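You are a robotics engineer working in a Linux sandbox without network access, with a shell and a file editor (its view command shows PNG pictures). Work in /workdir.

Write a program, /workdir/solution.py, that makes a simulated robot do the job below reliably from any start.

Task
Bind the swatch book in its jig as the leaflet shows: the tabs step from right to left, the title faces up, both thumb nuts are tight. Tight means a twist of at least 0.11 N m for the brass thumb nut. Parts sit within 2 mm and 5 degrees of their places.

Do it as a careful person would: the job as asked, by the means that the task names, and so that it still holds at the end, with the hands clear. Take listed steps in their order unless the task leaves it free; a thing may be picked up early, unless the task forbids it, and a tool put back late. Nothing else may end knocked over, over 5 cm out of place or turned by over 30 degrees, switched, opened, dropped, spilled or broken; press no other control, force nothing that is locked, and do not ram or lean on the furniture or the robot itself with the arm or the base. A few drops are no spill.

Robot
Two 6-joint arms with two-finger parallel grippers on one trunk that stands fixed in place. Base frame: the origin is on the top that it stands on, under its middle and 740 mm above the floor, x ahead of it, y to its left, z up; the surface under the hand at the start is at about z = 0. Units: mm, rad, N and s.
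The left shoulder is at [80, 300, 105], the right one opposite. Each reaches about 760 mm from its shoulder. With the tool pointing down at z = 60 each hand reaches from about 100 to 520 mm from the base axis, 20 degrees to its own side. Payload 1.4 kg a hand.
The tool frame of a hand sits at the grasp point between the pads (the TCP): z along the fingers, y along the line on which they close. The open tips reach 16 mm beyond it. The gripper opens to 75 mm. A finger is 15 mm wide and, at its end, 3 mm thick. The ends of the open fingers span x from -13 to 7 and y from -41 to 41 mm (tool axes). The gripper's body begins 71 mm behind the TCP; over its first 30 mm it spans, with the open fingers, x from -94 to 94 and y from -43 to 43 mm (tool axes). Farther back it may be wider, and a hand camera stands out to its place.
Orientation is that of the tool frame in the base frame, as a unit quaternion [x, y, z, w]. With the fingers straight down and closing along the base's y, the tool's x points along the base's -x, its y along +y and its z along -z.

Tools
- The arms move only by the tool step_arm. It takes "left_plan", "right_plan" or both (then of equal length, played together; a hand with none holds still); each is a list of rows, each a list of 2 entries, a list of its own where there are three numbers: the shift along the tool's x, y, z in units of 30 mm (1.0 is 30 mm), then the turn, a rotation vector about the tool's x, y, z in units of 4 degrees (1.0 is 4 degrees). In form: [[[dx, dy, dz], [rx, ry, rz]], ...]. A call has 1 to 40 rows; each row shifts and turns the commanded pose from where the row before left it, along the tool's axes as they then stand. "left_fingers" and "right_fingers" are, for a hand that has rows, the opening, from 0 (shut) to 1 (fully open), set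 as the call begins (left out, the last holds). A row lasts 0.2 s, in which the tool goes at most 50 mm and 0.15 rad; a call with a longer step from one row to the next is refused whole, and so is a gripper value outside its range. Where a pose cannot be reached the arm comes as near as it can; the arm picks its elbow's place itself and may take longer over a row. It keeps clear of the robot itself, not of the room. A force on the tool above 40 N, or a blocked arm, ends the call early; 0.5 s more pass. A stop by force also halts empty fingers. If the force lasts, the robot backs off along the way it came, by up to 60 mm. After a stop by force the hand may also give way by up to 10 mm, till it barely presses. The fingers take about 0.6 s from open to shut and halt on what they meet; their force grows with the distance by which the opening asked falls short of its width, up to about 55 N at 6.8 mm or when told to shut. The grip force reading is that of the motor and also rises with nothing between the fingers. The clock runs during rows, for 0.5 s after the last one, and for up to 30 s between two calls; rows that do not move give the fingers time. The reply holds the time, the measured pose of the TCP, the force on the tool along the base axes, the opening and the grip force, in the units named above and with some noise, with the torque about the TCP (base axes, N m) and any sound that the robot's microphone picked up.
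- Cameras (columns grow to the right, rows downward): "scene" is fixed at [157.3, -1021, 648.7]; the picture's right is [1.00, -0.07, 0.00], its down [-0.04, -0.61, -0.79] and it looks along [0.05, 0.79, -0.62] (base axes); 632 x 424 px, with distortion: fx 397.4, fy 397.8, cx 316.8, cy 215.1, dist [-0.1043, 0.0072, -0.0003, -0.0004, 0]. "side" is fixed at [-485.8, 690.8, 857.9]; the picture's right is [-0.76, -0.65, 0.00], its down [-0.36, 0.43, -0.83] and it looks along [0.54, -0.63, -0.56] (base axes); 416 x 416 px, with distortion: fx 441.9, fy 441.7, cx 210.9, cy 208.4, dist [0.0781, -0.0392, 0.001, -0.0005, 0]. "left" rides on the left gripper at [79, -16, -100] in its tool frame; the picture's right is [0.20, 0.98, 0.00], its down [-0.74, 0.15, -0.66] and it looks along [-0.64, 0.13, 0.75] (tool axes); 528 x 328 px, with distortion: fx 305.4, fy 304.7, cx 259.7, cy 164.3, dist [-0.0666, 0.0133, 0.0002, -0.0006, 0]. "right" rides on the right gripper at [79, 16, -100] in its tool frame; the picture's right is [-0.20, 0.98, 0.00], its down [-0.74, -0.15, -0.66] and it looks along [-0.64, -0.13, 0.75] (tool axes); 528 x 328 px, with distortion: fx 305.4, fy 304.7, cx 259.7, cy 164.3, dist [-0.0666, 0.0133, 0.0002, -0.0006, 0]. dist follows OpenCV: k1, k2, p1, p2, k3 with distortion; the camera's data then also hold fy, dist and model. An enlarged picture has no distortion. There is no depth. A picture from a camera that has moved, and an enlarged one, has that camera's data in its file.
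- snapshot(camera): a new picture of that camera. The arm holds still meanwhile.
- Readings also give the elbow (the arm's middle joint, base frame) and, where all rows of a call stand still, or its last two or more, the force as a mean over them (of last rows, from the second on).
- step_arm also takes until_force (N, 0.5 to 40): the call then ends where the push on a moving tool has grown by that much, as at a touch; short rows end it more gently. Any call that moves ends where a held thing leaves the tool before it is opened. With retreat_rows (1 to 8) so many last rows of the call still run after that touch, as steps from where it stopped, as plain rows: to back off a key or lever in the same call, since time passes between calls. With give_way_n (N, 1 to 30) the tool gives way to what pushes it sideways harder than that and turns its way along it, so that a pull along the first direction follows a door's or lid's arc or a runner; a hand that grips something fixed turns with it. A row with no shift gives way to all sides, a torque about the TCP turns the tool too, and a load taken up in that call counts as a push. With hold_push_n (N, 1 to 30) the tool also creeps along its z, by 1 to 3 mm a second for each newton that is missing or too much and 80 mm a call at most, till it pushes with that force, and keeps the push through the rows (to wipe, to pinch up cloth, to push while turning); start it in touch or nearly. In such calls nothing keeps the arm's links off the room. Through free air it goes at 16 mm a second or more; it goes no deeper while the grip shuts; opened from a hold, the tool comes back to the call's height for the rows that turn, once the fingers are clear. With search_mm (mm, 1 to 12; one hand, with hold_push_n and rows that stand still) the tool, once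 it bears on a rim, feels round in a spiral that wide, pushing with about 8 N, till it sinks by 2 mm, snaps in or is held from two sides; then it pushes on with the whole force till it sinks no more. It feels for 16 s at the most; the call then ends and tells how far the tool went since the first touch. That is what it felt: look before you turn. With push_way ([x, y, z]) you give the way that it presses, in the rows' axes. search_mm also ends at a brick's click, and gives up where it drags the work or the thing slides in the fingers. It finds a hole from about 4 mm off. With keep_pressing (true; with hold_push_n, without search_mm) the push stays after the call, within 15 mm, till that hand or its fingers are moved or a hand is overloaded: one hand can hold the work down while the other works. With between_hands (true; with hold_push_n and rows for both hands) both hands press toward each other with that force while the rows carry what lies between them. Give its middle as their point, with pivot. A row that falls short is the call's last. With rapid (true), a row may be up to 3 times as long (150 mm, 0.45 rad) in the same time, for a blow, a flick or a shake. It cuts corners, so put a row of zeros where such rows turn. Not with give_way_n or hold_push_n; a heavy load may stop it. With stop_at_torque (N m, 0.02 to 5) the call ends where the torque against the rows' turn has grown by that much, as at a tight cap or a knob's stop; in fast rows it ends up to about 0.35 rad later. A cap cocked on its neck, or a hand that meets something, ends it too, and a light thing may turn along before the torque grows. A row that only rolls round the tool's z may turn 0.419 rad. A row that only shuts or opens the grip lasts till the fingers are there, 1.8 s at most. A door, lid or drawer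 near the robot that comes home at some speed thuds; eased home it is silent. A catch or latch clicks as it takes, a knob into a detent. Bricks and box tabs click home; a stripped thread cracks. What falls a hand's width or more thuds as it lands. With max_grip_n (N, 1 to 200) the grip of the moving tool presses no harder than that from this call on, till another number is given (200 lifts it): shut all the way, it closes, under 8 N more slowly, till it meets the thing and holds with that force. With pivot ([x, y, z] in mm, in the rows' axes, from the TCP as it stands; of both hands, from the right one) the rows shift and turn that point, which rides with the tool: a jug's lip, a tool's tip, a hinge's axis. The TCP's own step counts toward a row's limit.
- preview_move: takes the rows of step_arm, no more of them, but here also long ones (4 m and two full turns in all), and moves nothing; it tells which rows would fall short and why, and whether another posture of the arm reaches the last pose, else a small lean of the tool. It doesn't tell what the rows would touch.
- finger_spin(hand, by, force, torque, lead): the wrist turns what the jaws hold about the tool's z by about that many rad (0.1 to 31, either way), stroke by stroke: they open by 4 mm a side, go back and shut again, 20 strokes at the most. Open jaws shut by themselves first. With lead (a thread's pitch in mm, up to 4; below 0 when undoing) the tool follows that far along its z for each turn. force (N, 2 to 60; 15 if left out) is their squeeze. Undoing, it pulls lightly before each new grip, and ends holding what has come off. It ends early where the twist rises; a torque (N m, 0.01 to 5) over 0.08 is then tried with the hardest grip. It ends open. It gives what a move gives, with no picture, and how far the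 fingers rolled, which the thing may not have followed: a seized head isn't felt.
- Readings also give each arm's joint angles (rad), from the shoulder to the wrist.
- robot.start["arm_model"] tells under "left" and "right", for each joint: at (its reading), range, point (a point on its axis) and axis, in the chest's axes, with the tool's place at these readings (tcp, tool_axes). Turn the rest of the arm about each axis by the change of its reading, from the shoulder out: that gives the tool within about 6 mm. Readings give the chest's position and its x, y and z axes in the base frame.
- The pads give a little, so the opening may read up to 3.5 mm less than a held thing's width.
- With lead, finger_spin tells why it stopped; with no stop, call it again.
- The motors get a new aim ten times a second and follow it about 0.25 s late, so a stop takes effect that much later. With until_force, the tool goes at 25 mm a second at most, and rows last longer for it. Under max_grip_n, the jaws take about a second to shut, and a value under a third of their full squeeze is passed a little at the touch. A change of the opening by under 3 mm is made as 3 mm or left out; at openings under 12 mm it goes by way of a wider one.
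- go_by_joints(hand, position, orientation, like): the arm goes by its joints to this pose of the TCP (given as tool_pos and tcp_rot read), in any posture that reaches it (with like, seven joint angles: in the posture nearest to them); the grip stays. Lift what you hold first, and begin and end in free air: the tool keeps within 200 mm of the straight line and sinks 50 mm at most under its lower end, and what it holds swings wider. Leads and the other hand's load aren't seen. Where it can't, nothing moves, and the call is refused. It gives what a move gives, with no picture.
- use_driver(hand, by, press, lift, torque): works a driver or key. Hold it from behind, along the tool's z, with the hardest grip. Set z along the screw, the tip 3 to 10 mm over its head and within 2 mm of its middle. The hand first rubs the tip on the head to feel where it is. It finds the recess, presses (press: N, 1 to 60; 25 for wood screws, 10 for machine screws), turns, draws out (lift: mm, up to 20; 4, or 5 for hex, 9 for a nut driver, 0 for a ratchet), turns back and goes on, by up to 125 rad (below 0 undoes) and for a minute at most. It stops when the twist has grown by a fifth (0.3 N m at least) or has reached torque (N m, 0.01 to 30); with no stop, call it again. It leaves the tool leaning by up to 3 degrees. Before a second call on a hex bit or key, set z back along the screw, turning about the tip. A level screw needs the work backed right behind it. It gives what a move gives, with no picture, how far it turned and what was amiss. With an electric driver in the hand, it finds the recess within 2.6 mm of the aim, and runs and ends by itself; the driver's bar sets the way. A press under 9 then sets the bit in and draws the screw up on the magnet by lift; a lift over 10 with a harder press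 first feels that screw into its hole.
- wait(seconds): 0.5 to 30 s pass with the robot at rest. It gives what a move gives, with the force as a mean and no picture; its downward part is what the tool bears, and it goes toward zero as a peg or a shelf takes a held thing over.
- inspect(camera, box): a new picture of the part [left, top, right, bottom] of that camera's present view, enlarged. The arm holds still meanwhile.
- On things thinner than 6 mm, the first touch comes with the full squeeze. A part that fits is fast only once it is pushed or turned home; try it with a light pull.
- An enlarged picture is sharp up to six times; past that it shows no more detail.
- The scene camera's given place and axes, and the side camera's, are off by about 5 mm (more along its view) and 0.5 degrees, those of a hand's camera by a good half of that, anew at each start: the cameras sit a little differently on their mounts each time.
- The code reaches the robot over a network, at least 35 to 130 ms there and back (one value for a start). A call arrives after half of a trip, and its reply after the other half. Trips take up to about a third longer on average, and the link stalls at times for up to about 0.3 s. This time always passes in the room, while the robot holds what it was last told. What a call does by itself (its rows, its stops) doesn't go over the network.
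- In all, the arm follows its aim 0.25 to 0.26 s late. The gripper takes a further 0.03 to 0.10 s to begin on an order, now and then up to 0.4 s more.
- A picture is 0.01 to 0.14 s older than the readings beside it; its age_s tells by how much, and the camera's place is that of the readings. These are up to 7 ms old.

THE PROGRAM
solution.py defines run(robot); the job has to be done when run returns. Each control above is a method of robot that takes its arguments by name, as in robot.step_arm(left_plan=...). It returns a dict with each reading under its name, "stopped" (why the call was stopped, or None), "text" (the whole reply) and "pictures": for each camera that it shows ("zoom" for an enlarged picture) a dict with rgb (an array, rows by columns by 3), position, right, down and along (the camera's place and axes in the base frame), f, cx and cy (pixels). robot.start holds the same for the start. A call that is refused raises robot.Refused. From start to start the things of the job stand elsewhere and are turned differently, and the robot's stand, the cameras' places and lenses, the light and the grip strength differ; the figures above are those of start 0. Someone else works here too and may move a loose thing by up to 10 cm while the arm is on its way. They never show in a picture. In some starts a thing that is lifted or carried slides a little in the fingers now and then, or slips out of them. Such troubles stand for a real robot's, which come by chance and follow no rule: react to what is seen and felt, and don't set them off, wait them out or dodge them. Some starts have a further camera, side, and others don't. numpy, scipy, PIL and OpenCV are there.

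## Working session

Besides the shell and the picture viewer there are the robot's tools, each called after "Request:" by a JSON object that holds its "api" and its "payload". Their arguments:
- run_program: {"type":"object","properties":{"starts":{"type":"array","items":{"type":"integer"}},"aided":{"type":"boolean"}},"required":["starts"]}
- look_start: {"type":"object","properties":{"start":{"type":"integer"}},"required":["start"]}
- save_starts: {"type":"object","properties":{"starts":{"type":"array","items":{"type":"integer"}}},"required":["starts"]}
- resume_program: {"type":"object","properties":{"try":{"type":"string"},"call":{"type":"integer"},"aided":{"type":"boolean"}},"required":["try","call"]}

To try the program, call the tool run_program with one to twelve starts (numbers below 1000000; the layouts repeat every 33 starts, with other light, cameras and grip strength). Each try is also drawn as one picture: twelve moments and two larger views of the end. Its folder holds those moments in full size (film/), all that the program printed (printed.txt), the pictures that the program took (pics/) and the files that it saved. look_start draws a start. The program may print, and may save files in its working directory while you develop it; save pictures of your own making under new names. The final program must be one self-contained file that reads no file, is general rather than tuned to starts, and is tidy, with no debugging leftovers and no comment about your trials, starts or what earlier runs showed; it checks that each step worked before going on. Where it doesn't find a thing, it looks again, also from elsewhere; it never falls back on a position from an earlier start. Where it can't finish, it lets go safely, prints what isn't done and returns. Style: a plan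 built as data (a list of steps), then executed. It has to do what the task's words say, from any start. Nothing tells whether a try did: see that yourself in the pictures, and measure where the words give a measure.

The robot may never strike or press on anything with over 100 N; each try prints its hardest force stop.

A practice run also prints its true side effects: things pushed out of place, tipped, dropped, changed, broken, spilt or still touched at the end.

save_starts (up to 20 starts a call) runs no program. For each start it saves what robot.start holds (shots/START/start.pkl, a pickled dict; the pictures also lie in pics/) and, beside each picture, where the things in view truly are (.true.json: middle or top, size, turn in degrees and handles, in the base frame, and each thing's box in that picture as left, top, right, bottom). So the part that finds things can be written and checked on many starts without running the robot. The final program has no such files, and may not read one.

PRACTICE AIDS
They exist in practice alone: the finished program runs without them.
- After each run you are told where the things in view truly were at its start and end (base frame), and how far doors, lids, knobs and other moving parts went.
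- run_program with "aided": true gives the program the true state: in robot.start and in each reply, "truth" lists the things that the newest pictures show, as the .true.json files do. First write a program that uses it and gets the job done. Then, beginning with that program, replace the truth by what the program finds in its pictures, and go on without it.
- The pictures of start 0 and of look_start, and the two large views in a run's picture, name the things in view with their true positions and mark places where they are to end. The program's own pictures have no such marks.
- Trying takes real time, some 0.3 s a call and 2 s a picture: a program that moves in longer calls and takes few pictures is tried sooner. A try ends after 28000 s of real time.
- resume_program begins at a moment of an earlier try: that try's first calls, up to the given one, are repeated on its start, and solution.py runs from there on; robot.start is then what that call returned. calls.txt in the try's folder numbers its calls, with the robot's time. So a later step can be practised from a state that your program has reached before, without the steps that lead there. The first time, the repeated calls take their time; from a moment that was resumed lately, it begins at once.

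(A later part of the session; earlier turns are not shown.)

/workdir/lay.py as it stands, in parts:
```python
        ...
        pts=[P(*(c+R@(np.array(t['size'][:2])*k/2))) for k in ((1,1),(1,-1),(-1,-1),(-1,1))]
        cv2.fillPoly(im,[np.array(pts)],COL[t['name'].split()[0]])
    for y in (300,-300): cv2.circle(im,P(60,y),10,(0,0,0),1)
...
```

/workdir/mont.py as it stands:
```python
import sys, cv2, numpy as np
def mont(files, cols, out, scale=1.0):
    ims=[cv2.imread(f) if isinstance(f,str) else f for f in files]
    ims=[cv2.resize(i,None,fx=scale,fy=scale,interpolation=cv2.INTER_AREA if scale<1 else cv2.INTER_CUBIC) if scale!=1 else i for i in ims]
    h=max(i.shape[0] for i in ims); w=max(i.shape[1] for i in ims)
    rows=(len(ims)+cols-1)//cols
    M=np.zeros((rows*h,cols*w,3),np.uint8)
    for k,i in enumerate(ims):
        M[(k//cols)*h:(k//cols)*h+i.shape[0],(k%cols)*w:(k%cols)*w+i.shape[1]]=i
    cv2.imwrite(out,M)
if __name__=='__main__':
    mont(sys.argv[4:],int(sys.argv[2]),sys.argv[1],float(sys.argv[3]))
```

View /workdir/v/m.png

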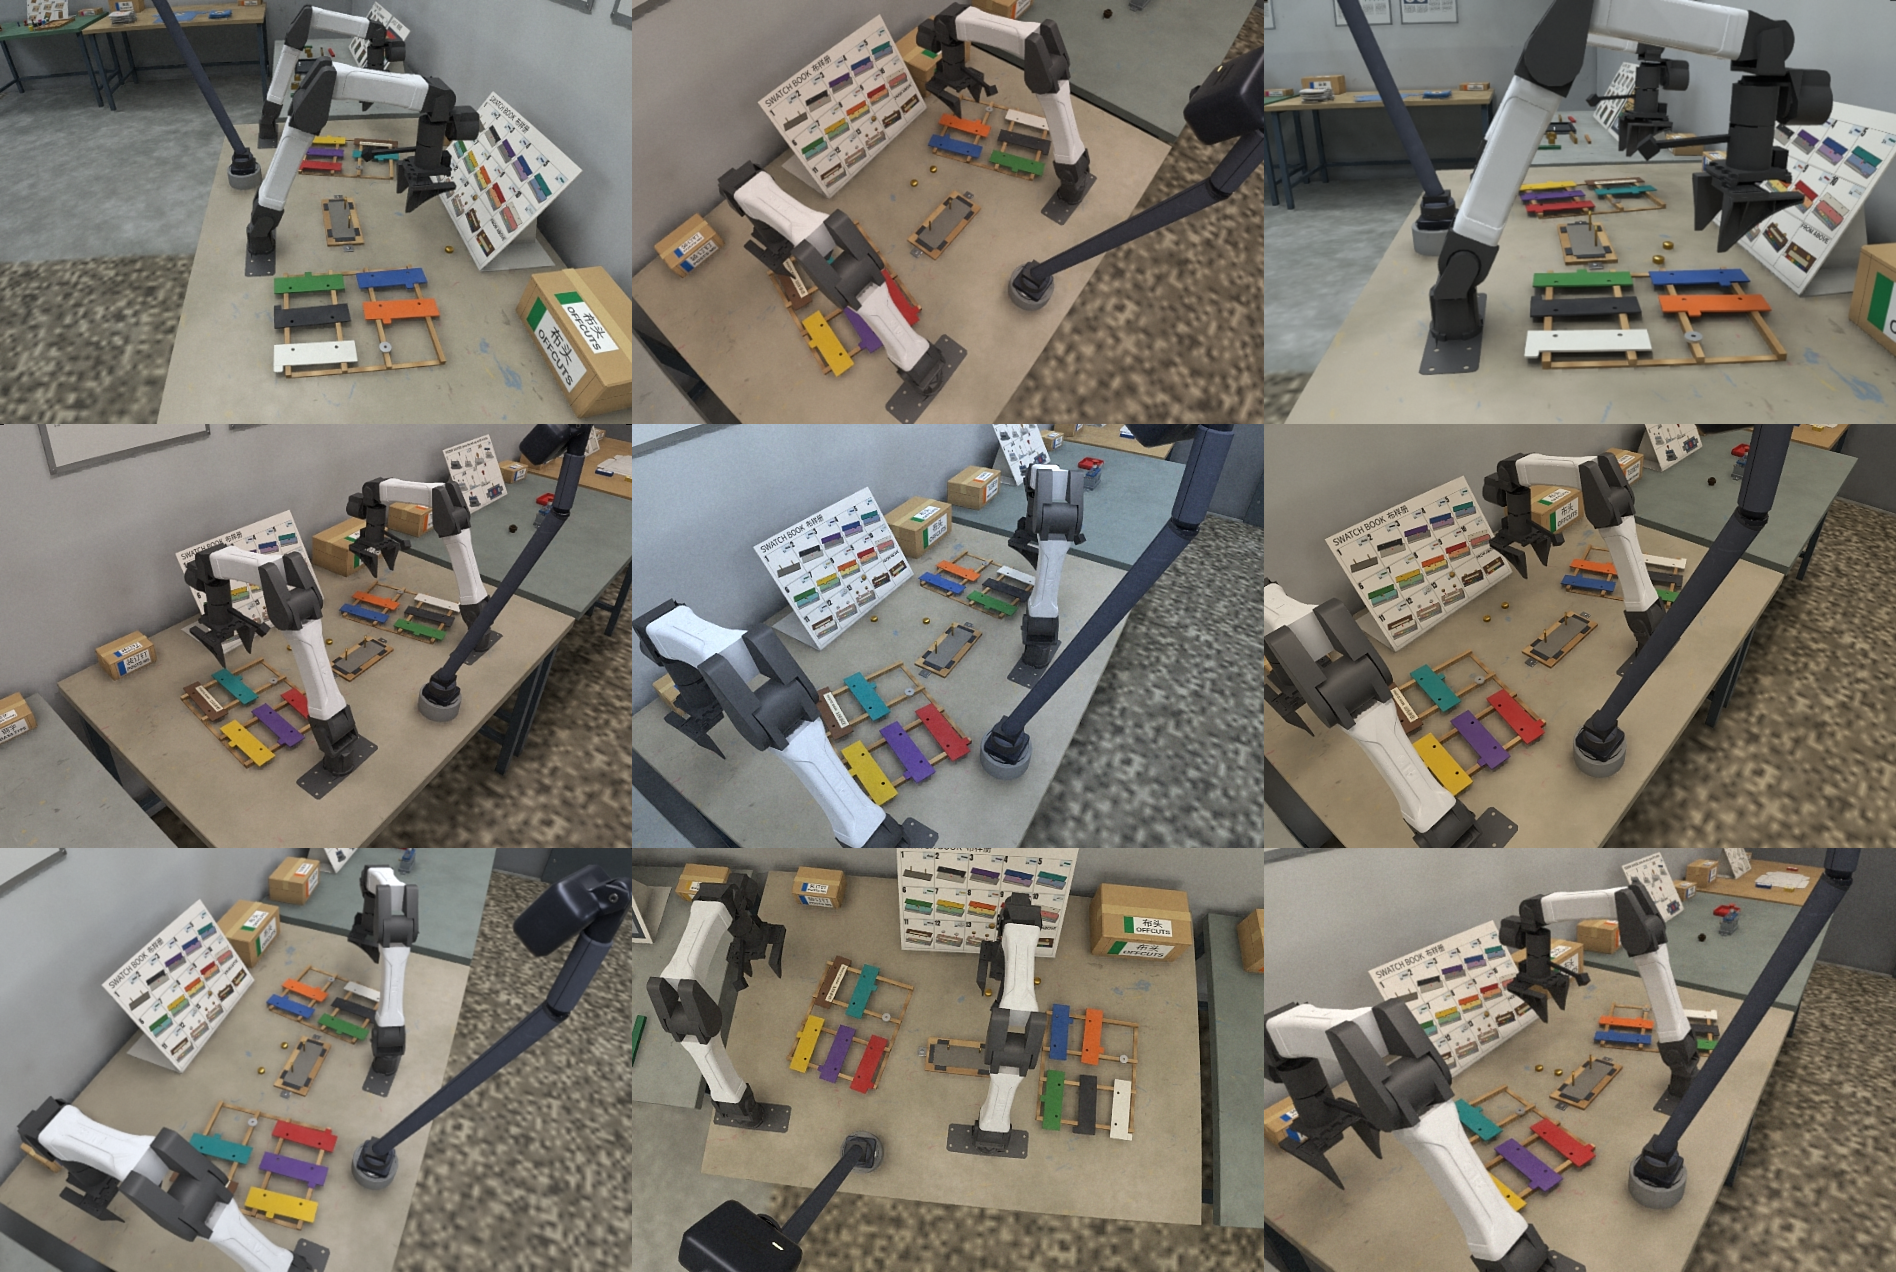

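```bash
cd /workdir; sed -i "s/COL\[t\['name'\].split()\[0\]\]/COL.get(t['name'].split()[0],(255,0,255))/" lay.py; python3 lay.py | cut -c1-420; grep -h -o '"name": "[^"]*"' shots/*/pics/*.true.json | sort | uniq -c; grep -o '{"name": "leaf[^}]*}' shots/1/pics/000_scene.true.json
```

```text
0 ['scene', 'right', 'left', 'side'] [  157. -1021.   649.] (424, 632, 3) (328, 528, 3) 305 [398.3, 293.1, 115.4] [399.8, -292.8, 122.0] [60.0, 300.0, -40.9] [60.0, -300.0, -40.9] [-0.0, 0.0, 105.0]
     blac(169,-523,-177) purp(241,141,169) blue(349,-447,2) teal(415,94,-10) gree(169,-437,-179) yell(257,226,171) oran(350,-533,-1) red(221,45,-13) whit(171,-621,0) brow(433,184,-13) silv(350,25,-101) silv(301,-613,-89) bras(517,-100,-174) bras(510,-355,-109) back(264,-220,-90) slat(328,118,-101)
1 ['scene', 'right', 'left', 'side'] [-81. 425. 938.] (424, 632, 3) (328, 528, 3) 305 [400.4, 291.9, 115.1] [399.3, -292.8, 121.6] [60.0, 300.0, -40.9] [60.0, -300.0, -40.9] [0.1, 0.1, 105.0]
     blac(252,-369,-159) purp(254,300,164) blue(399,-241,20) teal(425,240,-15) gree(225,-287,-161) yell(277,383,166) oran(426,-322,17) red(228,206,-18) whit(284,-461,18) brow(449,329,-18) silv(405,-414,-71) bras(408,-68,165) bras(397,-136,108) slat(340,270,-106) slat(340,-345,-71) leaf(653,-97,-88)
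2 ['scene', 'right', 'left', 'side'] [ 158. -911.  359.] (424, 632, 3) (328, 528, 3) 305 [399.9, 291.6, 116.8] [399.2, -293.6, 121.8] [60.0, 300.0, -40.9] [60.0, -300.0, -40.9] [0.1, -0.0, 105.2]
     blac(233,-277,177) purp(222,267,-173) blue(419,-217,-4) teal(402,278,8) gree(240,-191,175) yell(211,352,-171) oran(411,-303,-7) red(235,169,5) whit(225,-375,-6) brow(390,369,5) silv(363,192,-83) silv(355,-379,-95) bras(413,-60,-6) bras(379,-121,-160) slat(322,-290,-95) slat(312,272,-83)
3 ['scene', 'right', 'left', 'side'] [-418.  876.  865.] (424, 632, 3) (328, 528, 3) 305 [398.3, 292.3, 116.4] [399.7, -292.7, 122.4] [60.0, 300.0, -40.9] [60.0, -300.0, -40.9] [0.1, 0.0, 104.9]
     blac(236,-315,-164) purp(236,322,174) blue(393,-199,15) teal(414,291,-5) gree(215,-232,-166) yell(245,407,176) oran(414,-283,12) red(225,224,-8) whit(260,-410,13) brow(424,382,-8) silv(356,217,-96) silv(385,-373,-76) bras(435,78,157) bras(375,-16,18) slat(325,306,-96) slat(325,-299,-76)
4 ['scene', 'right', 'left', 'side'] [-166.  461.  747.] (424, 632, 3) (328, 528, 3) 305 [400.0, 292.5, 122.5] [158.5, -537.5, 124.6] [60.0, 300.0, -40.9] [60.0, -300.0, -40.9] [-0.2, 0.1, 104.8]
     blac(250,-519,178) purp(177,100,156) blue(435,-459,-3) teal(337,17,-23) gree(257,-434,176) yell(211,179,158) oran(429,-545,-6) red(138,10,-26) whit(243,-617,-5) brow(374,101,-26) silv(260,-37,-114) silv(373,-621,-94) bras(508,-212,168) bras(378,-280,47) slat(340,-532,-94) slat(257,58,-114)
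5 ['scene', 'right', 'left', 'side'] [-259.  422.  743.] (424, 632, 3) (328, 528, 3) 305 [398.2, 292.3, 115.0] [398.9, -292.2, 121.8] [60.0, 300.0, -40.9] [60.0, -300.0, -40.9] [0.1, 0.1, 105.0]
     blac(197,-577,-158) purp(208,121,168) blue(340,-445,21) teal(382,73,-11) gree(167,-497,-160) yell(225,205,170) oran(370,-526,18) red(188,25,-14) whit(232,-669,19) brow(400,163,-14) silv(317,5,-102) silv(351,-618,-70) bras(464,-164,-173) bras(465,-232,-152) back(264,-220,-90) slat(295,97,-102)
6 ['scene', 'right', 'left', 'side'] [-27. 424. 854.] (424, 632, 3) (328, 528, 3) 305 [399.4, 293.0, 115.5] [188.5, -630.5, 115.9] [60.0, 300.0, -40.9] [60.0, -300.0, -40.9] [0.0, -0.2, 105.0]
     blac(201,-467,175) purp(165,77,-174) blue(389,-416,-6) teal(345,85,7) gree(212,-382,173) yell(155,162,-172) oran(378,-502,-9) red(176,-21,4) whit(189,-564,-8) brow(335,176,4) silv(304,0,-84) silv(319,-575,-97) bras(361,-156,55) bras(342,-262,171) slat(290,-484,-97) slat(255,81,-84)
7 ['scene', 'right', 'left', 'side'] [ -16. -210. 1123.] (424, 632, 3) (328, 528, 3) 305 [400.2, 291.2, 116.2] [398.6, -291.9, 121.8] [60.0, 300.0, -40.9] [60.0, -300.0, -40.9] [0.2, 0.1, 105.0]
     blac(173,-535,180) purp(241,107,168) blue(356,-468,-1) teal(414,56,-11) gree(177,-449,178) yell(259,191,170) oran(353,-554,-4) red(220,11,-14) whit(169,-633,-3) brow(434,146,-14) silv(348,-11,-102) silv(300,-632,-92) bras(447,-270,-178) bras(495,-398,-19) back(264,-220,-90) slat(328,82,-102)
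8 ['scene', 'right', 'left', 'side'] [-179.  572.  648.] (424, 632, 3) (328, 528, 3) 305 [398.6, 293.0, 105.3] [399.5, -292.2, 122.8] [60.0, 300.0, -40.9] [60.0, -300.0, -40.9] [0.1, 0.0, 104.9]
     blac(133,-565,-158) purp(228,81,165) blue(278,-435,21) teal(399,21,-14) gree(104,-484,-160) yell(251,164,167) oran(307,-516,18) red(202,-14,-17) whit(166,-657,19) brow(423,110,-17) silv(329,-43,-105) silv(287,-608,-70) bras(394,-208,-68) bras(343,-215,136) back(264,-220,-90) leaf(645,-231,-91)
9 ['scene', 'right', 'left', 'side'] [-248.  528.  716.] (424, 632, 3) (328, 528, 3) 305 [399.2, 291.7, 114.6] [398.8, -292.7, 121.9] [60.0, 300.0, -40.9] [60.0, -300.0, -40.9] [0.0, 0.2, 104.9]
     blac(255,-372,-172) purp(247,191,-161) blue(426,-278,7) teal(421,239,20) gree(245,-286,-174) yell(219,273,-159) oran(435,-364,4) red(279,99,17) whit(266,-469,5) brow(391,326,17) silv(400,147,-71) silv(394,-449,-84) bras(375,-57,-57) bras(430,-90,148) slat(334,215,-71) slat(345,-368,-84)
10 ['scene', 'right', 'left', 'side'] [-363.  559. 1108.] (424, 632, 3) (328, 528, 3) 305 [398.2, 292.6, 114.8] [399.9, -292.2, 121.7] [60.0, 300.0, -40.9] [60.0, -300.0, -40.9] [0.0, 0.0, 105.0]
     blac(156,-586,-154) purp(195,109,156) blue(290,-445,25) teal(354,25,-23) gree(121,-508,-156) yell(229,188,158) oran(325,-523,22) red(154,20,-26) whit(196,-675,23) brow(392,109,-26) silv(276,-28,-114) silv(313,-617,-66) bras(352,-208,146) bras(399,-219,4) back(264,-220,-90) leaf(656,-255,-92)
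11 ['scene', 'right', 'left', 'side'] [ 656. -696.  868.] (424, 632, 3) (328, 528, 3) 305 [398.2, 292.0, 118.2] [398.5, -293.9, 123.3] [60.0, 300.0, -40.9] [60.0, -300.0, -40.9] [0.1, 0.0, 105.0]
     blac(223,-461,-159) purp(223,206,173) blue(368,-331,20) teal(401,173,-6) gree(194,-380,-161) yell(233,291,175) oran(397,-412,17) red(212,108,-9) whit(256,-553,18) brow(411,264,-9) silv(342,99,-97) silv(376,-504,-71) bras(508,57,154) bras(368,-219,16) slat(312,189,-97) slat(310,-436,-71)
12 ['scene', 'right', 'left', 'side'] [-25. 570. 955.] (424, 632, 3) (328, 528, 3) 305 [400.1, 291.1, 114.1] [399.3, -292.8, 121.9] [60.0, 300.0, -40.9] [60.0, -300.0, -40.9] [-0.0, 0.0, 104.9]
     blac(218,-286,178) purp(250,334,-166) blue(404,-225,-3) teal(428,365,15) gree(225,-200,176) yell(230,418,-164) oran(397,-311,-6) red(273,239,12) whit(212,-384,-5) brow(406,455,12) silv(398,276,-76) silv(342,-387,-94) bras(361,-1,109) bras(442,-91,-104) slat(339,350,-76) slat(308,-298,-94)
13 ['scene', 'right', 'left', 'side'] [264. 899. 464.] (424, 632, 3) (328, 528, 3) 305 [399.0, 292.1, 115.3] [400.7, -292.9, 121.9] [60.0, 300.0, -40.9] [60.0, -300.0, -40.9] [0.1, -0.2, 105.0]
     blac(225,-327,-172) purp(244,306,175) blue(397,-236,7) teal(423,279,-4) gree(217,-242,-174) yell(251,392,177) oran(405,-322,4) red(236,208,-7) whit(234,-425,5) brow(430,371,-7) silv(366,203,-95) silv(363,-406,-84) bras(379,-55,-149) bras(333,-52,82) slat(334,292,-95) slat(315,-324,-84)
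14 ['scene', 'right', 'left', 'side'] [ 130. -995.  681.] (424, 632, 3) (328, 528, 3) 305 [399.6, 292.4, 114.9] [398.6, -292.9, 122.2] [60.0, 300.0, -40.9] [60.0, -300.0, -40.9] [0.0, 0.1, 105.1]
     blac(173,-502,174) purp(197,75,164) blue(362,-454,-7) teal(367,12,-15) gree(185,-417,172) yell(222,158,166) oran(349,-539,-10) red(169,-19,-18) whit(159,-599,-9) brow(393,101,-18) silv(296,-50,-106) silv(289,-611,-98) bras(398,-163,-47) bras(441,-269,-113) back(264,-220,-90) leaf(663,-241,-91)
15 ['scene', 'right', 'left', 'side'] [ -20. -976. 1157.] (424, 632, 3) (328, 528, 3) 305 [399.0, 292.0, 113.6] [398.8, -291.3, 121.4] [60.0, 300.0, -40.9] [60.0, -300.0, -40.9] [-0.0, -0.1, 105.0]
     blac(218,-491,-169) purp(178,133,171) blue(385,-391,10) teal(354,93,-8) gree(205,-406,-171) yell(191,218,173) oran(397,-476,7) red(163,36,-11) whit(232,-588,8) brow(368,184,-11) silv(292,22,-99) silv(360,-563,-81) bras(443,-142,36) bras(417,-293,-166) back(264,-220,-90) slat(308,-484,-81)
16 ['scene', 'right', 'left', 'side'] [-198. -748.  846.] (424, 632, 3) (328, 528, 3) 305 [400.1, 291.8, 114.4] [400.2, -293.9, 122.3] [60.0, 300.0, -40.9] [60.0, -300.0, -40.9] [-0.0, 0.1, 105.2]
     blac(175,-507,166) purp(242,128,176) blue(369,-486,-15) teal(421,104,-3) gree(199,-425,164) yell(248,214,178) oran(345,-569,-18) red(235,31,-6) whit(148,-601,-17) brow(427,196,-6) silv(365,28,-94) silv(274,-632,-106) bras(366,-173,10) bras(413,-223,102) back(264,-220,-90) slat(331,116,-94)
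17 ['scene', 'right', 'left', 'side'] [-290. -738.  774.] (424, 632, 3) (328, 528, 3) 305 [399.4, 292.4, 120.0] [400.0, -293.2, 121.7] [60.0, 300.0, -40.9] [60.0, -300.0, -40.9] [0.1, 0.1, 105.1]
     blac(185,-529,179) purp(221,145,165) blue(368,-463,-2) teal(392,87,-14) gree(189,-443,177) yell(243,228,167) oran(364,-549,-5) red(196,50,-17) whit(180,-627,-4) brow(415,176,-17) silv(323,23,-105) silv(311,-627,-93) bras(374,-161,33) bras(490,-274,90) back(264,-220,-90) slat(306,116,-105)
18 ['scene', 'right', 'left', 'side'] [-148.  446.  786.] (424, 632, 3) (328, 528, 3) 305 [399.2, 292.7, 115.8] [397.5, -293.1, 122.9] [60.0, 300.0, -40.9] [60.0, -300.0, -40.9] [-0.0, -0.0, 105.1]
     blac(212,-502,-176) purp(201,86,158) blue(390,-422,3) teal(363,6,-21) gree(210,-416,-178) yell(234,165,160) oran(393,-508,0) red(163,-5,-24) whit(216,-600,1) brow(398,91,-24) silv(286,-49,-112) silv(346,-589,-88) bras(455,-175,180) bras(391,-262,141) back(264,-220,-90) slat(303,-505,-88)
19 ['scene', 'right', 'left', 'side'] [   2. -151. 1134.] (424, 632, 3) (328, 528, 3) 305 [400.2, 292.5, 114.3] [399.1, -292.9, 121.7] [60.0, 300.0, -40.9] [60.0, -300.0, -40.9] [0.0, 0.2, 105.0]
     blac(189,-554,-157) purp(257,143,164) blue(330,-419,22) teal(427,82,-15) gree(158,-474,-159) yell(281,226,166) oran(361,-500,19) red(230,49,-18) whit(225,-645,20) brow(452,171,-18) silv(357,19,-106) silv(344,-592,-69) bras(405,-193,78) bras(437,-276,-157) back(264,-220,-90) slat(342,113,-106)
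20 ['scene', 'right', 'left', 'side'] [-278.  218.  777.] (424, 632, 3) (328, 528, 3) 305 [307.4, 293.2, 140.8] [205.4, -515.8, 122.6] [60.0, 300.0, -40.9] [60.0, -300.0, -40.9] [0.1, -0.1, 104.9]
     blac(527,-463,-129) purp(165,20,-139) blue(591,-278,50) teal(308,129,42) gree(463,-406,-131) yell(108,84,-137) oran(655,-335,47) red(229,-54,39) whit(601,-527,48) brow(248,198,39) silv(323,36,-49) silv(683,-426,-41) bras(443,-98,-34) bras(495,-199,-99) bind(339,453,-48) slat(236,74,-49)
21 ['scene', 'right', 'left', 'side'] [-178.  645.  714.] (424, 632, 3) (328, 528, 3) 305 [398.8, 291.9, 114.7] [398.8, -292.7, 121.4] [60.0, 300.0, -40.9] [60.0, -300.0, -40.9] [0.1, 0.0, 105.0]
     blac(216,-291,-164) purp(267,272,-176) blue(372,-174,15) teal(447,272,5) gree(195,-208,-166) yell(261,357,-174) oran(393,-258,12) red(273,174,2) whit(241,-386,13) brow(441,363,2) silv(402,188,-86) silv(365,-348,-76) bras(348,-72,179) bras(468,-80,-34) slat(357,272,-86) slat(305,-274,-76)
22 ['scene', 'right', 'left', 'side'] [ -275. -1106.   995.] (424, 632, 3) (328, 528, 3) 305 [399.7, 292.4, 124.5] [399.6, -292.5, 122.3] [60.0, 300.0, -40.9] [60.0, -300.0, -40.9] [0.0, -0.0, 104.9]
     blac(174,-544,-172) purp(200,86,-163) blue(346,-452,7) teal(375,129,18) gree(166,-458,-174) yell(174,168,-161) oran(354,-538,4) red(229,-8,15) whit(184,-641,5) brow(347,216,15) silv(351,37,-73) silv(312,-622,-84) bras(452,-180,143) bras(374,-262,120) back(264,-220,-90) leaf(640,-235,-88)
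23 ['scene', 'right', 'left', 'side'] [-279. -932. 1113.] (424, 632, 3) (328, 528, 3) 305 [399.5, 292.1, 114.5] [400.6, -292.7, 121.8] [60.0, 300.0, -40.9] [60.0, -300.0, -40.9] [-0.2, -0.1, 105.1]
     blac(163,-488,175) purp(203,95,-173) blue(350,-436,-6) teal(383,105,8) gree(173,-403,173) yell(193,180,-171) oran(340,-521,-9) red(215,-2,5) whit(151,-586,-8) brow(372,196,5) silv(343,19,-83) silv(281,-595,-97) bras(421,-256,-115) bras(449,-169,-85) back(264,-220,-90) slat(293,100,-83)
24 ['scene', 'right', 'left', 'side'] [-235. -597.  639.] (424, 632, 3) (328, 528, 3) 305 [397.9, 292.1, 110.3] [398.4, -292.5, 122.7] [60.0, 300.0, -40.9] [60.0, -300.0, -40.9] [0.0, 0.2, 105.0]
     blac(271,-270,-172) purp(245,325,172) blue(443,-179,7) teal(422,289,-7) gree(263,-185,-174) yell(257,411,174) oran(451,-264,4) red(231,228,-10) whit(281,-368,5) brow(434,380,-10) silv(361,216,-98) silv(410,-349,-84) bras(392,-12,-145) bras(351,-70,162) slat(333,307,-98) slat(361,-267,-84)
25 ['scene', 'right', 'left', 'side'] [ -77.  793. 1010.] (424, 632, 3) (328, 528, 3) 305 [399.2, 291.8, 116.5] [397.3, -292.2, 122.7] [60.0, 300.0, -40.9] [60.0, -300.0, -40.9] [0.1, 0.1, 105.1]
     blac(178,-532,-179) purp(233,83,-166) blue(359,-461,0) teal(410,116,15) gree(179,-446,179) yell(211,166,-164) oran(358,-547,-3) red(257,-12,12) whit(177,-630,-2) brow(388,205,12) silv(382,26,-76) silv(307,-626,-91) bras(412,-226,-137) bras(331,-236,125) back(264,-220,-90) slat(322,100,-76)
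26 ['scene', 'right', 'left', 'side'] [-348.  393.  676.] (424, 632, 3) (328, 528, 3) 305 [399.9, 291.4, 114.7] [399.1, -291.9, 121.6] [60.0, 300.0, -40.9] [60.0, -300.0, -40.9] [0.1, -0.2, 105.0]
     blac(183,-491,-169) purp(260,88,-177) blue(350,-390,10) teal(440,85,4) gree(170,-406,-171) yell(255,174,-175) oran(363,-475,7) red(264,-10,1) whit(199,-588,8) brow(436,177,1) silv(394,3,-87) silv(326,-562,-81) bras(504,-141,-35) bras(422,-250,-148) back(264,-220,-90) slat(350,87,-87)
27 ['scene', 'right', 'left', 'side'] [ -335. -1057.   511.] (424, 632, 3) (328, 528, 3) 305 [396.4, 292.8, 125.4] [398.3, -291.5, 122.4] [60.0, 300.0, -40.9] [60.0, -300.0, -40.9] [-0.0, -0.0, 105.1]
     blac(230,-270,-174) purp(252,345,168) blue(404,-184,5) teal(425,295,-11) gree(224,-184,-176) yell(269,429,170) oran(410,-269,2) red(231,249,-14) whit(237,-368,3) brow(444,385,-14) silv(359,228,-102) silv(366,-353,-86) bras(504,5,-105) slat(338,320,-102) slat(320,-270,-86) clot(675,-410,-88)
28 ['scene', 'right', 'left', 'side'] [-242. -656. 1140.] (424, 632, 3) (328, 528, 3) 305 [398.8, 292.1, 115.1] [399.9, -293.2, 122.6] [60.0, 300.0, -40.9] [60.0, -300.0, -40.9] [0.1, -0.0, 105.0]
     blac(240,-281,174) purp(238,311,165) blue(429,-232,-7) teal(410,254,-14) gree(252,-196,172) yell(260,394,167) oran(417,-317,-10) red(214,216,-17) whit(228,-378,-9) brow(433,343,-17) silv(341,189,-105) silv(357,-390,-98) bras(432,37,-67) bras(369,37,-133) slat(324,282,-105) slat(329,-299,-98)
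29 ['scene', 'right', 'left', 'side'] [-155. -727.  796.] (424, 632, 3) (328, 528, 3) 305 [399.0, 292.5, 115.9] [398.2, -291.8, 122.8] [60.0, 300.0, -40.9] [60.0, -300.0, -40.9] [0.0, 0.1, 105.2]
     blac(272,-437,180) purp(263,186,-165) blue(456,-371,-1) teal(440,223,16) gree(276,-351,178) yell(240,269,-163) oran(452,-457,-4) red(289,92,13) whit(268,-535,-3) brow(416,312,13) silv(413,132,-75) silv(398,-534,-92) bras(489,-40,11) bras(408,-120,-100) slat(352,205,-75) slat(362,-447,-92)
30 ['scene', 'right', 'left', 'side'] [ 124. -134. 1153.] (424, 632, 3) (328, 528, 3) 305 [397.8, 291.7, 108.7] [399.8, -291.9, 122.5] [60.0, 300.0, -40.9] [60.0, -300.0, -40.9] [-0.1, 0.0, 104.9]
     blac(186,-513,161) purp(260,113,179) blue(381,-508,-20) teal(440,100,0) gree(217,-433,159) yell(261,199,-179) oran(350,-589,-23) red(259,15,-3) whit(151,-605,-22) brow(441,192,-3) silv(390,20,-91) silv(275,-646,-111) bras(327,-186,-106) bras(481,-257,-108) back(264,-220,-90) slat(350,106,-91)
31 ['scene', 'right', 'left', 'side'] [-322.  387.  882.] (424, 632, 3) (328, 528, 3) 305 [399.5, 292.3, 114.6] [398.4, -291.6, 121.6] [60.0, 300.0, -40.9] [60.0, -300.0, -40.9] [0.1, 0.0, 105.0]
     blac(43,-544,-170) purp(171,35,-171) blue(211,-445,9) teal(351,51,10) gree(31,-459,-172) yell(158,120,-169) oran(222,-530,6) red(186,-62,7) whit(57,-641,7) brow(337,142,7) silv(314,-35,-81) silv(185,-616,-82) bras(350,-159,72) bras(300,-202,-115) leaf(549,-221,-90) bind(610,230,-93)
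32 ['scene', 'right', 'left', 'side'] [   14. -1274.   864.] (424, 632, 3) (328, 528, 3) 305 [399.2, 292.3, 119.4] [398.6, -292.2, 121.3] [60.0, 300.0, -40.9] [60.0, -300.0, -40.9] [0.1, 0.1, 104.9]
     blac(188,-512,179) purp(243,138,167) blue(372,-448,-2) teal(415,85,-12) gree(193,-426,177) yell(262,222,169) oran(367,-534,-5) red(220,43,-15) whit(183,-610,-4) brow(436,175,-15) silv(348,19,-103) silv(313,-611,-93) bras(456,-117,-119) bras(352,-240,-12) back(264,-220,-90) slat(329,112,-103)
     68 "name": "back cover"
      8 "name": "binding post carton"
    132 "name": "black swatch board"
    132 "name": "blue swatch board"
    260 "name": "brass thumb nut"
    132 "name": "brown front cover"
      4 "name": "cloth offcut carton"
    132 "name": "green swatch board"
     24 "name": "leaflet"
    132 "name": "orange swatch board"
    132 "name": "purple swatch board"
    132 "name": "red swatch board"
    260 "name": "silver washer"
    168 "name": "slatted rest"
    132 "name": "teal swatch board"
    132 "name": "white swatch board"
    132 "name": "yellow swatch board"
{"name": "leaflet", "centre": [653.0, -97.0, 133.0], "size": [420.0, 193.0, 265.0], "yaw": -88.0, "tilt": 0, "foot_top_z": [0.0, 265.0], "box": [124, 13, 295, 200]}
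```

View /workdir/v/m.png

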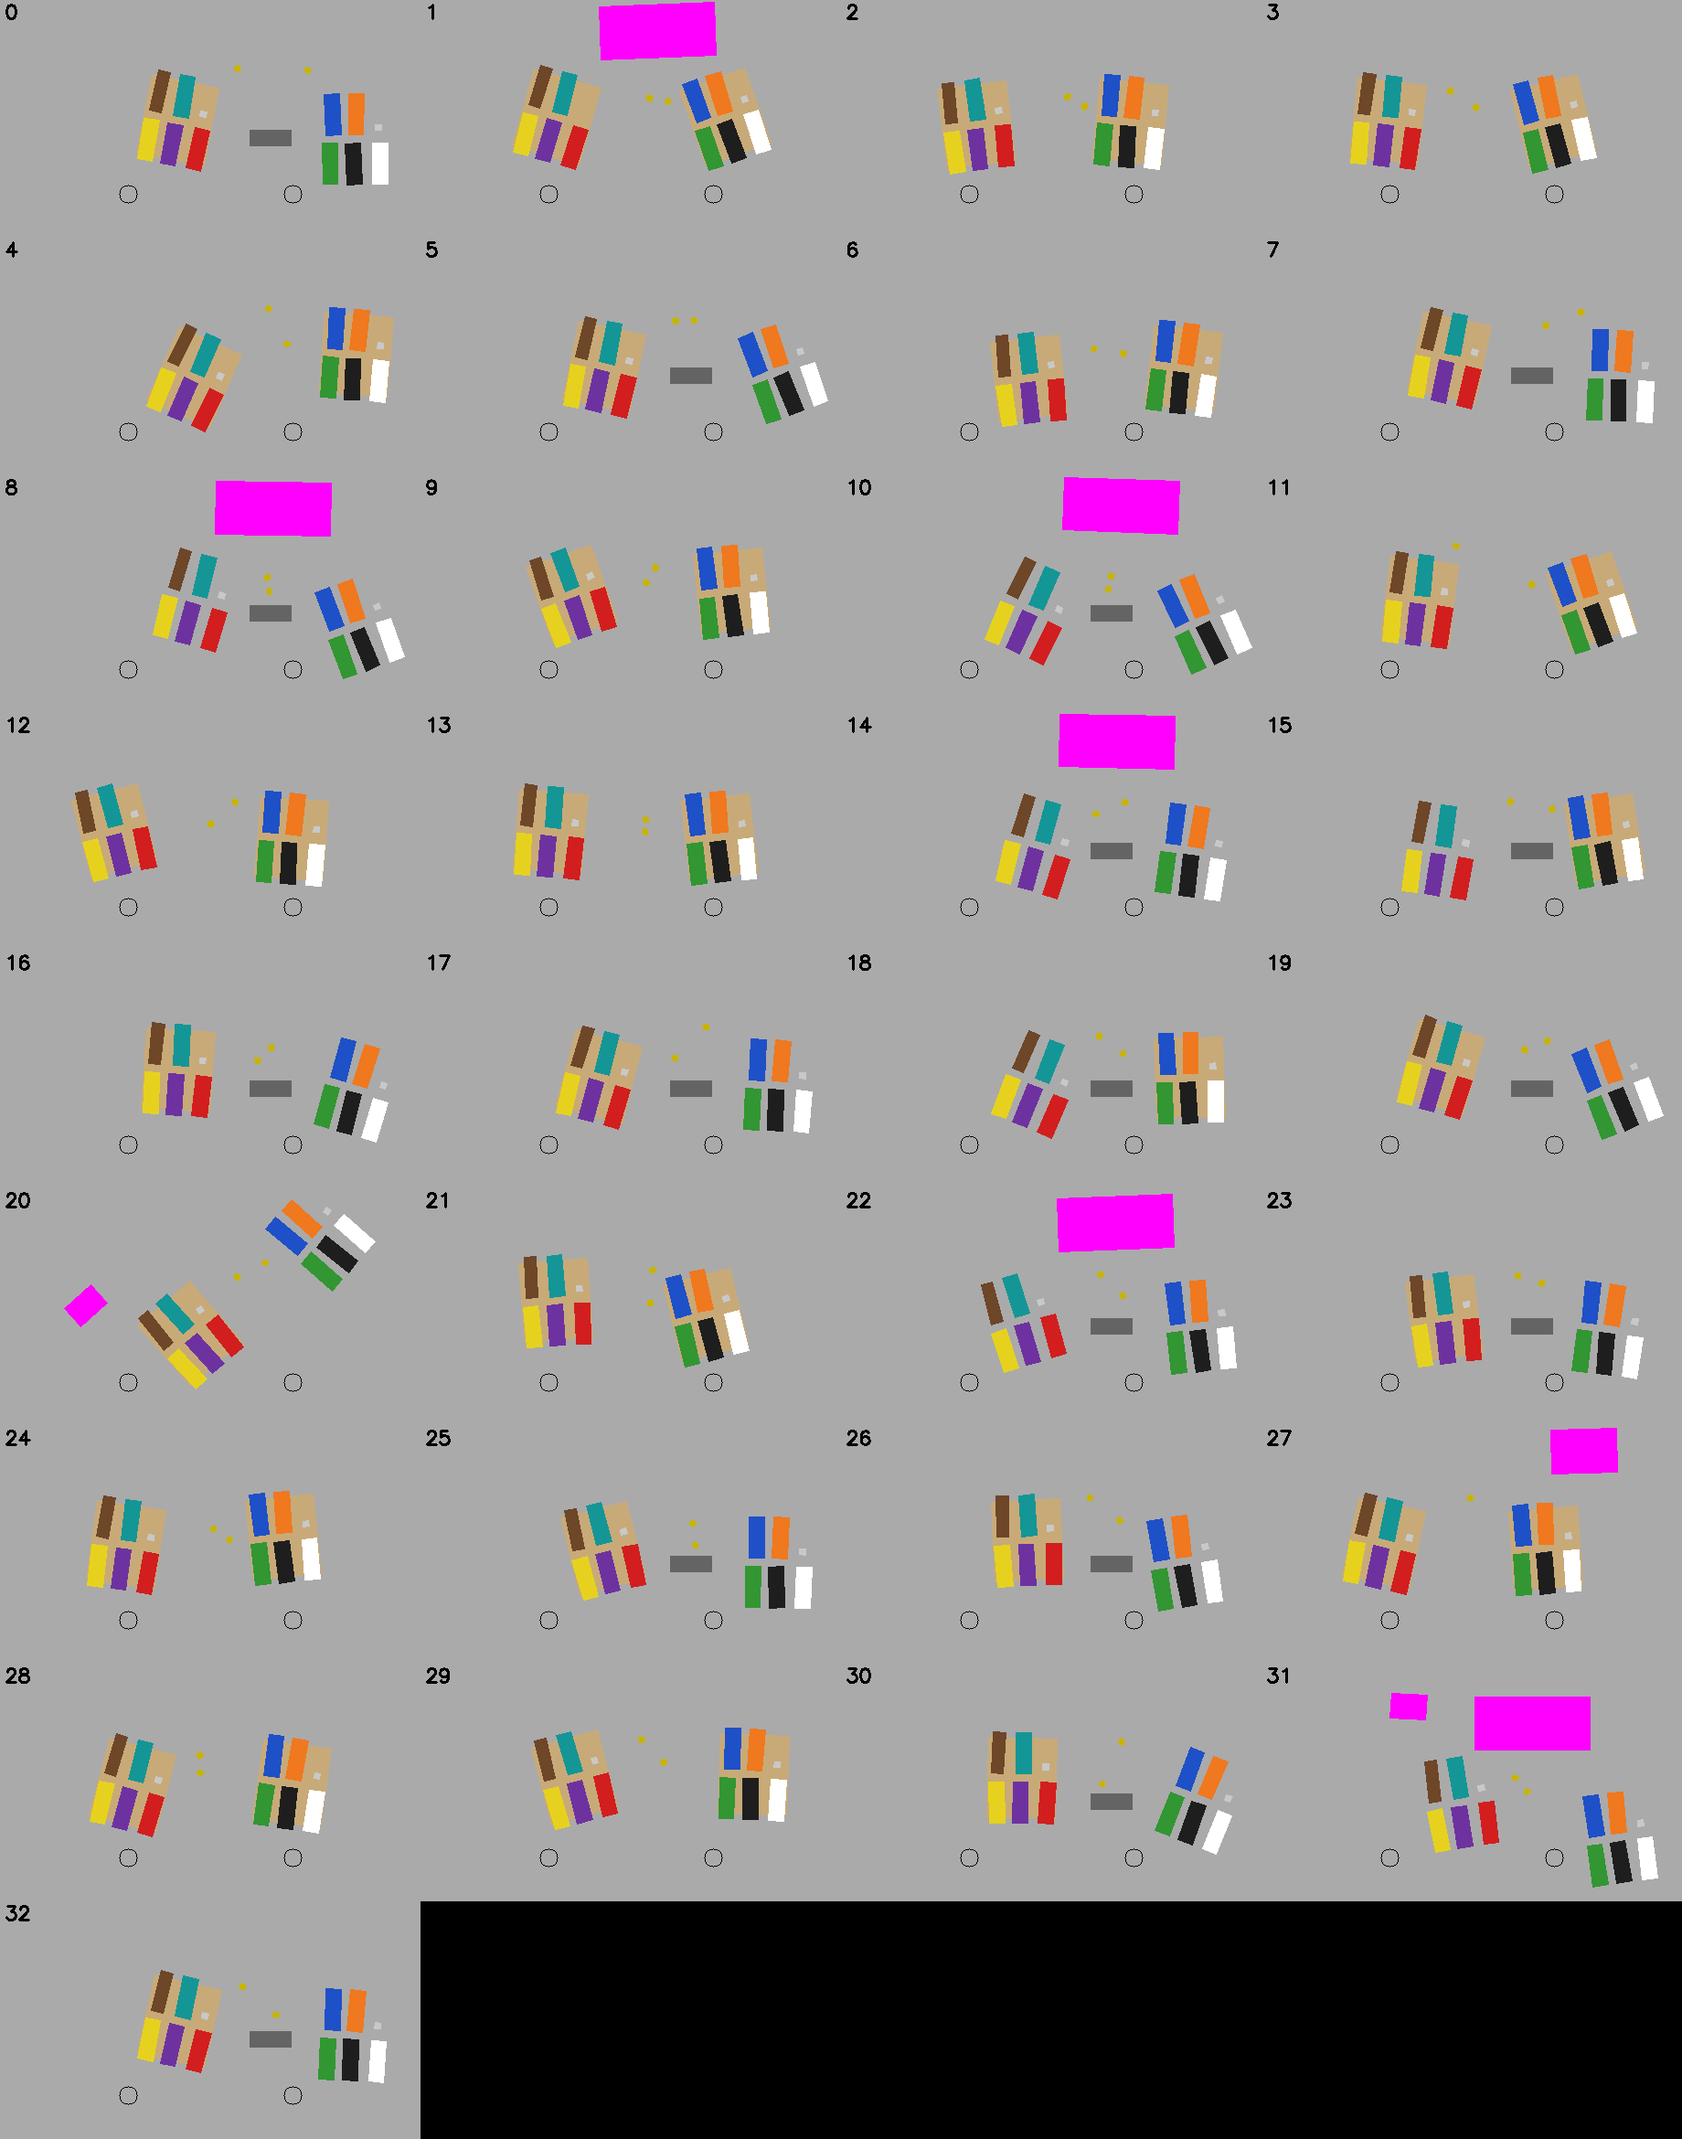

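```bash
cd /workdir; cat > solution.py <<'E'
import numpy as np, cv2, time
def proj(p,X):
    d=np.array(X,float)-p['position']; x=d@p['right']/(d@p['along']); y=d@p['down']/(d@p['along'])
    k=p.get('dist',[0,0,0,0,0]); r2=x*x+y*y; s=1+k[0]*r2+k[1]*r2*r2
    return np.array([p['cx']+p['f']*x*s,p['cy']+p['f']*y*s])
def run(robot):
    print([m for m in dir(robot) if not m.startswith('_')])
    print(robot.start['truth'] if 'truth' in robot.start else None)
    for box in ([120,10,300,200],[125,50,225,130],[190,20,290,100],[150,110,250,190],[200,70,300,150],[265,180,365,270],[290,100,430,190]):
        t=time.time()
        r=robot.inspect(camera='scene',box=box)
        print(time.time()-t, r['text'], {k:(v.shape if hasattr(v,'shape') and v.ndim>1 else v) for k,v in r['pictures']['zoom'].items()}, list(r))
E
```

```text
(no output)
```

Request:
{"api": "run_program", "payload": {"starts": [1], "aided": true}}

```text
start 1: the program ran to its end; ended at 0 s after 7 calls; force stops 0; side effects: none; picture: runs/003_start1/film.png
truly, at the start (base frame, mm): black swatch board middle [252.0, -369.0, 14.0], turned -159.0 degrees; purple swatch board middle [254.0, 300.0, 14.0], turned 164.0 degrees; blue swatch board middle [399.0, -241.0, 14.0], turned 20.0 degrees; teal swatch board middle [425.0, 240.0, 14.0], turned -15.0 degrees; green swatch board middle [225.0, -287.0, 14.0], turned -161.0 degrees; yellow swatch board middle [277.0, 383.0, 14.0], turned 166.0 degrees; orange swatch board middle [426.0, -322.0, 14.0], turned 17.0 degrees; red swatch board middle [228.0, 206.0, 14.0], turned -18.0 degrees; white swatch board middle [284.0, -461.0, 14.0], turned 18.0 degrees; brown front cover middle [449.0, 329.0, 14.0], turned -18.0 degrees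; silver washer middle [405.0, -414.0, 14.0], turned -71.0 degrees; brass thumb nut middle [408.0, -68.0, 6.0], turned 165.0 degrees; brass thumb nut middle [397.0, -136.0, 6.0], turned 108.0 degrees; slatted rest middle [340.0, 270.0, 6.0], turned -106.0 degrees; slatted rest middle [340.0, -345.0, 6.0], turned -71.0 degrees; leaflet middle [653.0, -97.0, 133.0], turned -88.0 degrees
truly, at the end (base frame, mm): black swatch board middle [252.0, -369.0, 14.0], turned -159.0 degrees; purple swatch board middle [254.0, 300.0, 14.0], turned 164.0 degrees; blue swatch board middle [399.0, -241.0, 14.0], turned 20.0 degrees; teal swatch board middle [425.0, 240.0, 14.0], turned -15.0 degrees; green swatch board middle [225.0, -287.0, 14.0], turned -161.0 degrees; yellow swatch board middle [277.0, 383.0, 14.0], turned 166.0 degrees; orange swatch board middle [426.0, -322.0, 14.0], turned 17.0 degrees; red swatch board middle [228.0, 206.0, 14.0], turned -18.0 degrees; white swatch board middle [284.0, -461.0, 14.0], turned 18.0 degrees; brown front cover middle [449.0, 329.0, 14.0], turned -18.0 degrees; silver washer middle [405.0, -414.0, 14.0], turned -71.0 degrees; brass thumb nut middle [408.0, -68.0, 6.0], turned 165.0 degrees; brass thumb nut middle [397.0, -136.0, 6.0], turned 108.0 degrees; slatted rest middle [340.0, 270.0, 6.0], turned -106.0 degrees; slatted rest middle [340.0, -345.0, 6.0], turned -71.0 degrees; leaflet middle [653.0, -97.0, 133.0], turned -88.0 degrees
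 f, cx and cy of its own', 'truth', 'pictures']
0.59633469581604 4.93 times; it has an f, cx and cy of its own {'position': array([-80.8, 425.4, 937.5]), 'right': array([-0.7907, -0.6122,  0.    ]), 'down': array([-0.5177,  0.6686, -0.5338]), 'along': array([ 0.3268, -0.4221, -0.8456]), 'f': 2126.2, 'cx': 1034.9, 'cy': 843.9, 'age_s': 0.028, 'rgb': (421, 632, 3)} ['stopped', 'text', '4.93 times; it has an f, cx and cy of its own', 'truth', 'pictures']
0.5785050392150879 4.95 times; it has an f, cx and cy of its own {'position': array([-80.8, 425.4, 937.5]), 'right': array([-0.7907, -0.6122,  0.    ]), 'down': array([-0.5177,  0.6686, -0.5338]), 'along': array([ 0.3268, -0.4221, -0.8456]), 'f': 2132.9, 'cx': 706.0, 'cy': 994.4, 'age_s': 0.055, 'rgb': (421, 632, 3)} ['stopped', 'text', '4.95 times; it has an f, cx and cy of its own', 'truth', 'pictures']
0.5585470199584961 5.12 times; it has an f, cx and cy of its own {'position': array([-80.8, 425.4, 937.5]), 'right': array([-0.7907, -0.6122,  0.    ]), 'down': array([-0.5177,  0.6686, -0.5338]), 'along': array([ 0.3268, -0.4221, -0.8456]), 'f': 2210.0, 'cx': 924.4, 'cy': 549.9, 'age_s': 0.048, 'rgb': (421, 632, 3)} ['stopped', 'text', '5.12 times; it has an f, cx and cy of its own', 'truth', 'pictures']
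0.6169018745422363 5.10 times; it has an f, cx and cy of its own {'position': array([-80.8, 425.4, 937.5]), 'right': array([-0.7907, -0.6122,  0.    ]), 'down': array([-0.5177,  0.6686, -0.5338]), 'along': array([ 0.3268, -0.4221, -0.8456]), 'f': 2200.4, 'cx': 662.5, 'cy': 753.9, 'age_s': 0.031, 'rgb': (421, 632, 3)} ['stopped', 'text', '5.10 times; it has an f, cx and cy of its own', 'truth', 'pictures']
0.5672216415405273 4.67 times; it has an f, cx and cy of its own {'position': array([-80.8, 425.4, 937.5]), 'right': array([-0.7907, -0.6122,  0.    ]), 'down': array([-0.5177,  0.6686, -0.5338]), 'along': array([ 0.3268, -0.4221, -0.8456]), 'f': 2015.8, 'cx': 324.3, 'cy': 164.0, 'age_s': 0.037, 'rgb': (421, 632, 3)} ['stopped', 'text', '4.67 times; it has an f, cx and cy of its own', 'truth', 'pictures']
0.5825886726379395 4.45 times; it has an f, cx and cy of its own {'position': array([-80.8, 425.4, 937.5]), 'right': array([-0.7907, -0.6122,  0.    ]), 'down': array([-0.5177,  0.6686, -0.5338]), 'along': array([ 0.3268, -0.4221, -0.8456]), 'f': 1920.5, 'cx': 120.2, 'cy': 526.3, 'age_s': 0.03, 'rgb': (421, 632, 3)} ['stopped', 'text', '4.45 times; it has an f, cx and cy of its own', 'truth', 'pictures']
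```

```bash
cd /workdir; ls runs/003_start1 runs/003_start1/*/; head -c 600 runs/003_start1/printed.txt; python3 mont.py v/m.png 3 1 runs/003_start1/pics/*zoom*.png
```

```text
runs/003_start1:
calls.txt
film
film.png
pics
printed.txt
solution.py

runs/003_start1/film/:
00_0s.png
01_0s.png
02_0s.png
03_0s.png
04_0s.png
05_0s.png
06_0s.png
07_0s.png
08_0s.png
09_0s.png
10_0s.png
11_0s.png

runs/003_start1/pics/:
000_left.json
000_left.png
000_right.json
000_right.png
000_scene.json
000_scene.png
000_side.json
000_side.png
001_zoom.json
001_zoom.png
002_zoom.json
002_zoom.png
003_zoom.json
003_zoom.png
004_zoom.json
004_zoom.png
005_zoom.json
005_zoom.png
006_zoom.json
006_zoom.png
007_zoom.json
007_zoom.png
['Refused', 'start']
[{'name': 'black swatch board', 'centre': [252.0, -369.0, 14.0], 'size': [150.0, 56.0, 3.0], 'yaw': -159.0, 'tilt': 0, 'foot_top_z': [12.0, 15.0]}, {'name': 'purple swatch board', 'centre': [254.0, 300.0, 14.0], 'size': [150.0, 56.0, 3.0], 'yaw': 164.0, 'tilt': 0, 'foot_top_z': [12.0, 15.0]}, {'name': 'blue swatch board', 'centre': [399.0, -241.0, 14.0], 'size': [150.0, 56.0, 3.0], 'yaw': 20.0, 'tilt': 0, 'foot_top_z': [12.0, 15.0]}, {'name': 'teal swatch board', 'centre': [425.0, 240.0, 14.0], 'size': [150.0, 56.0, 3.0], 'yaw': -15.0, 'tilt': 0, 'foot_top_z': [12.0, 15.0]
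```

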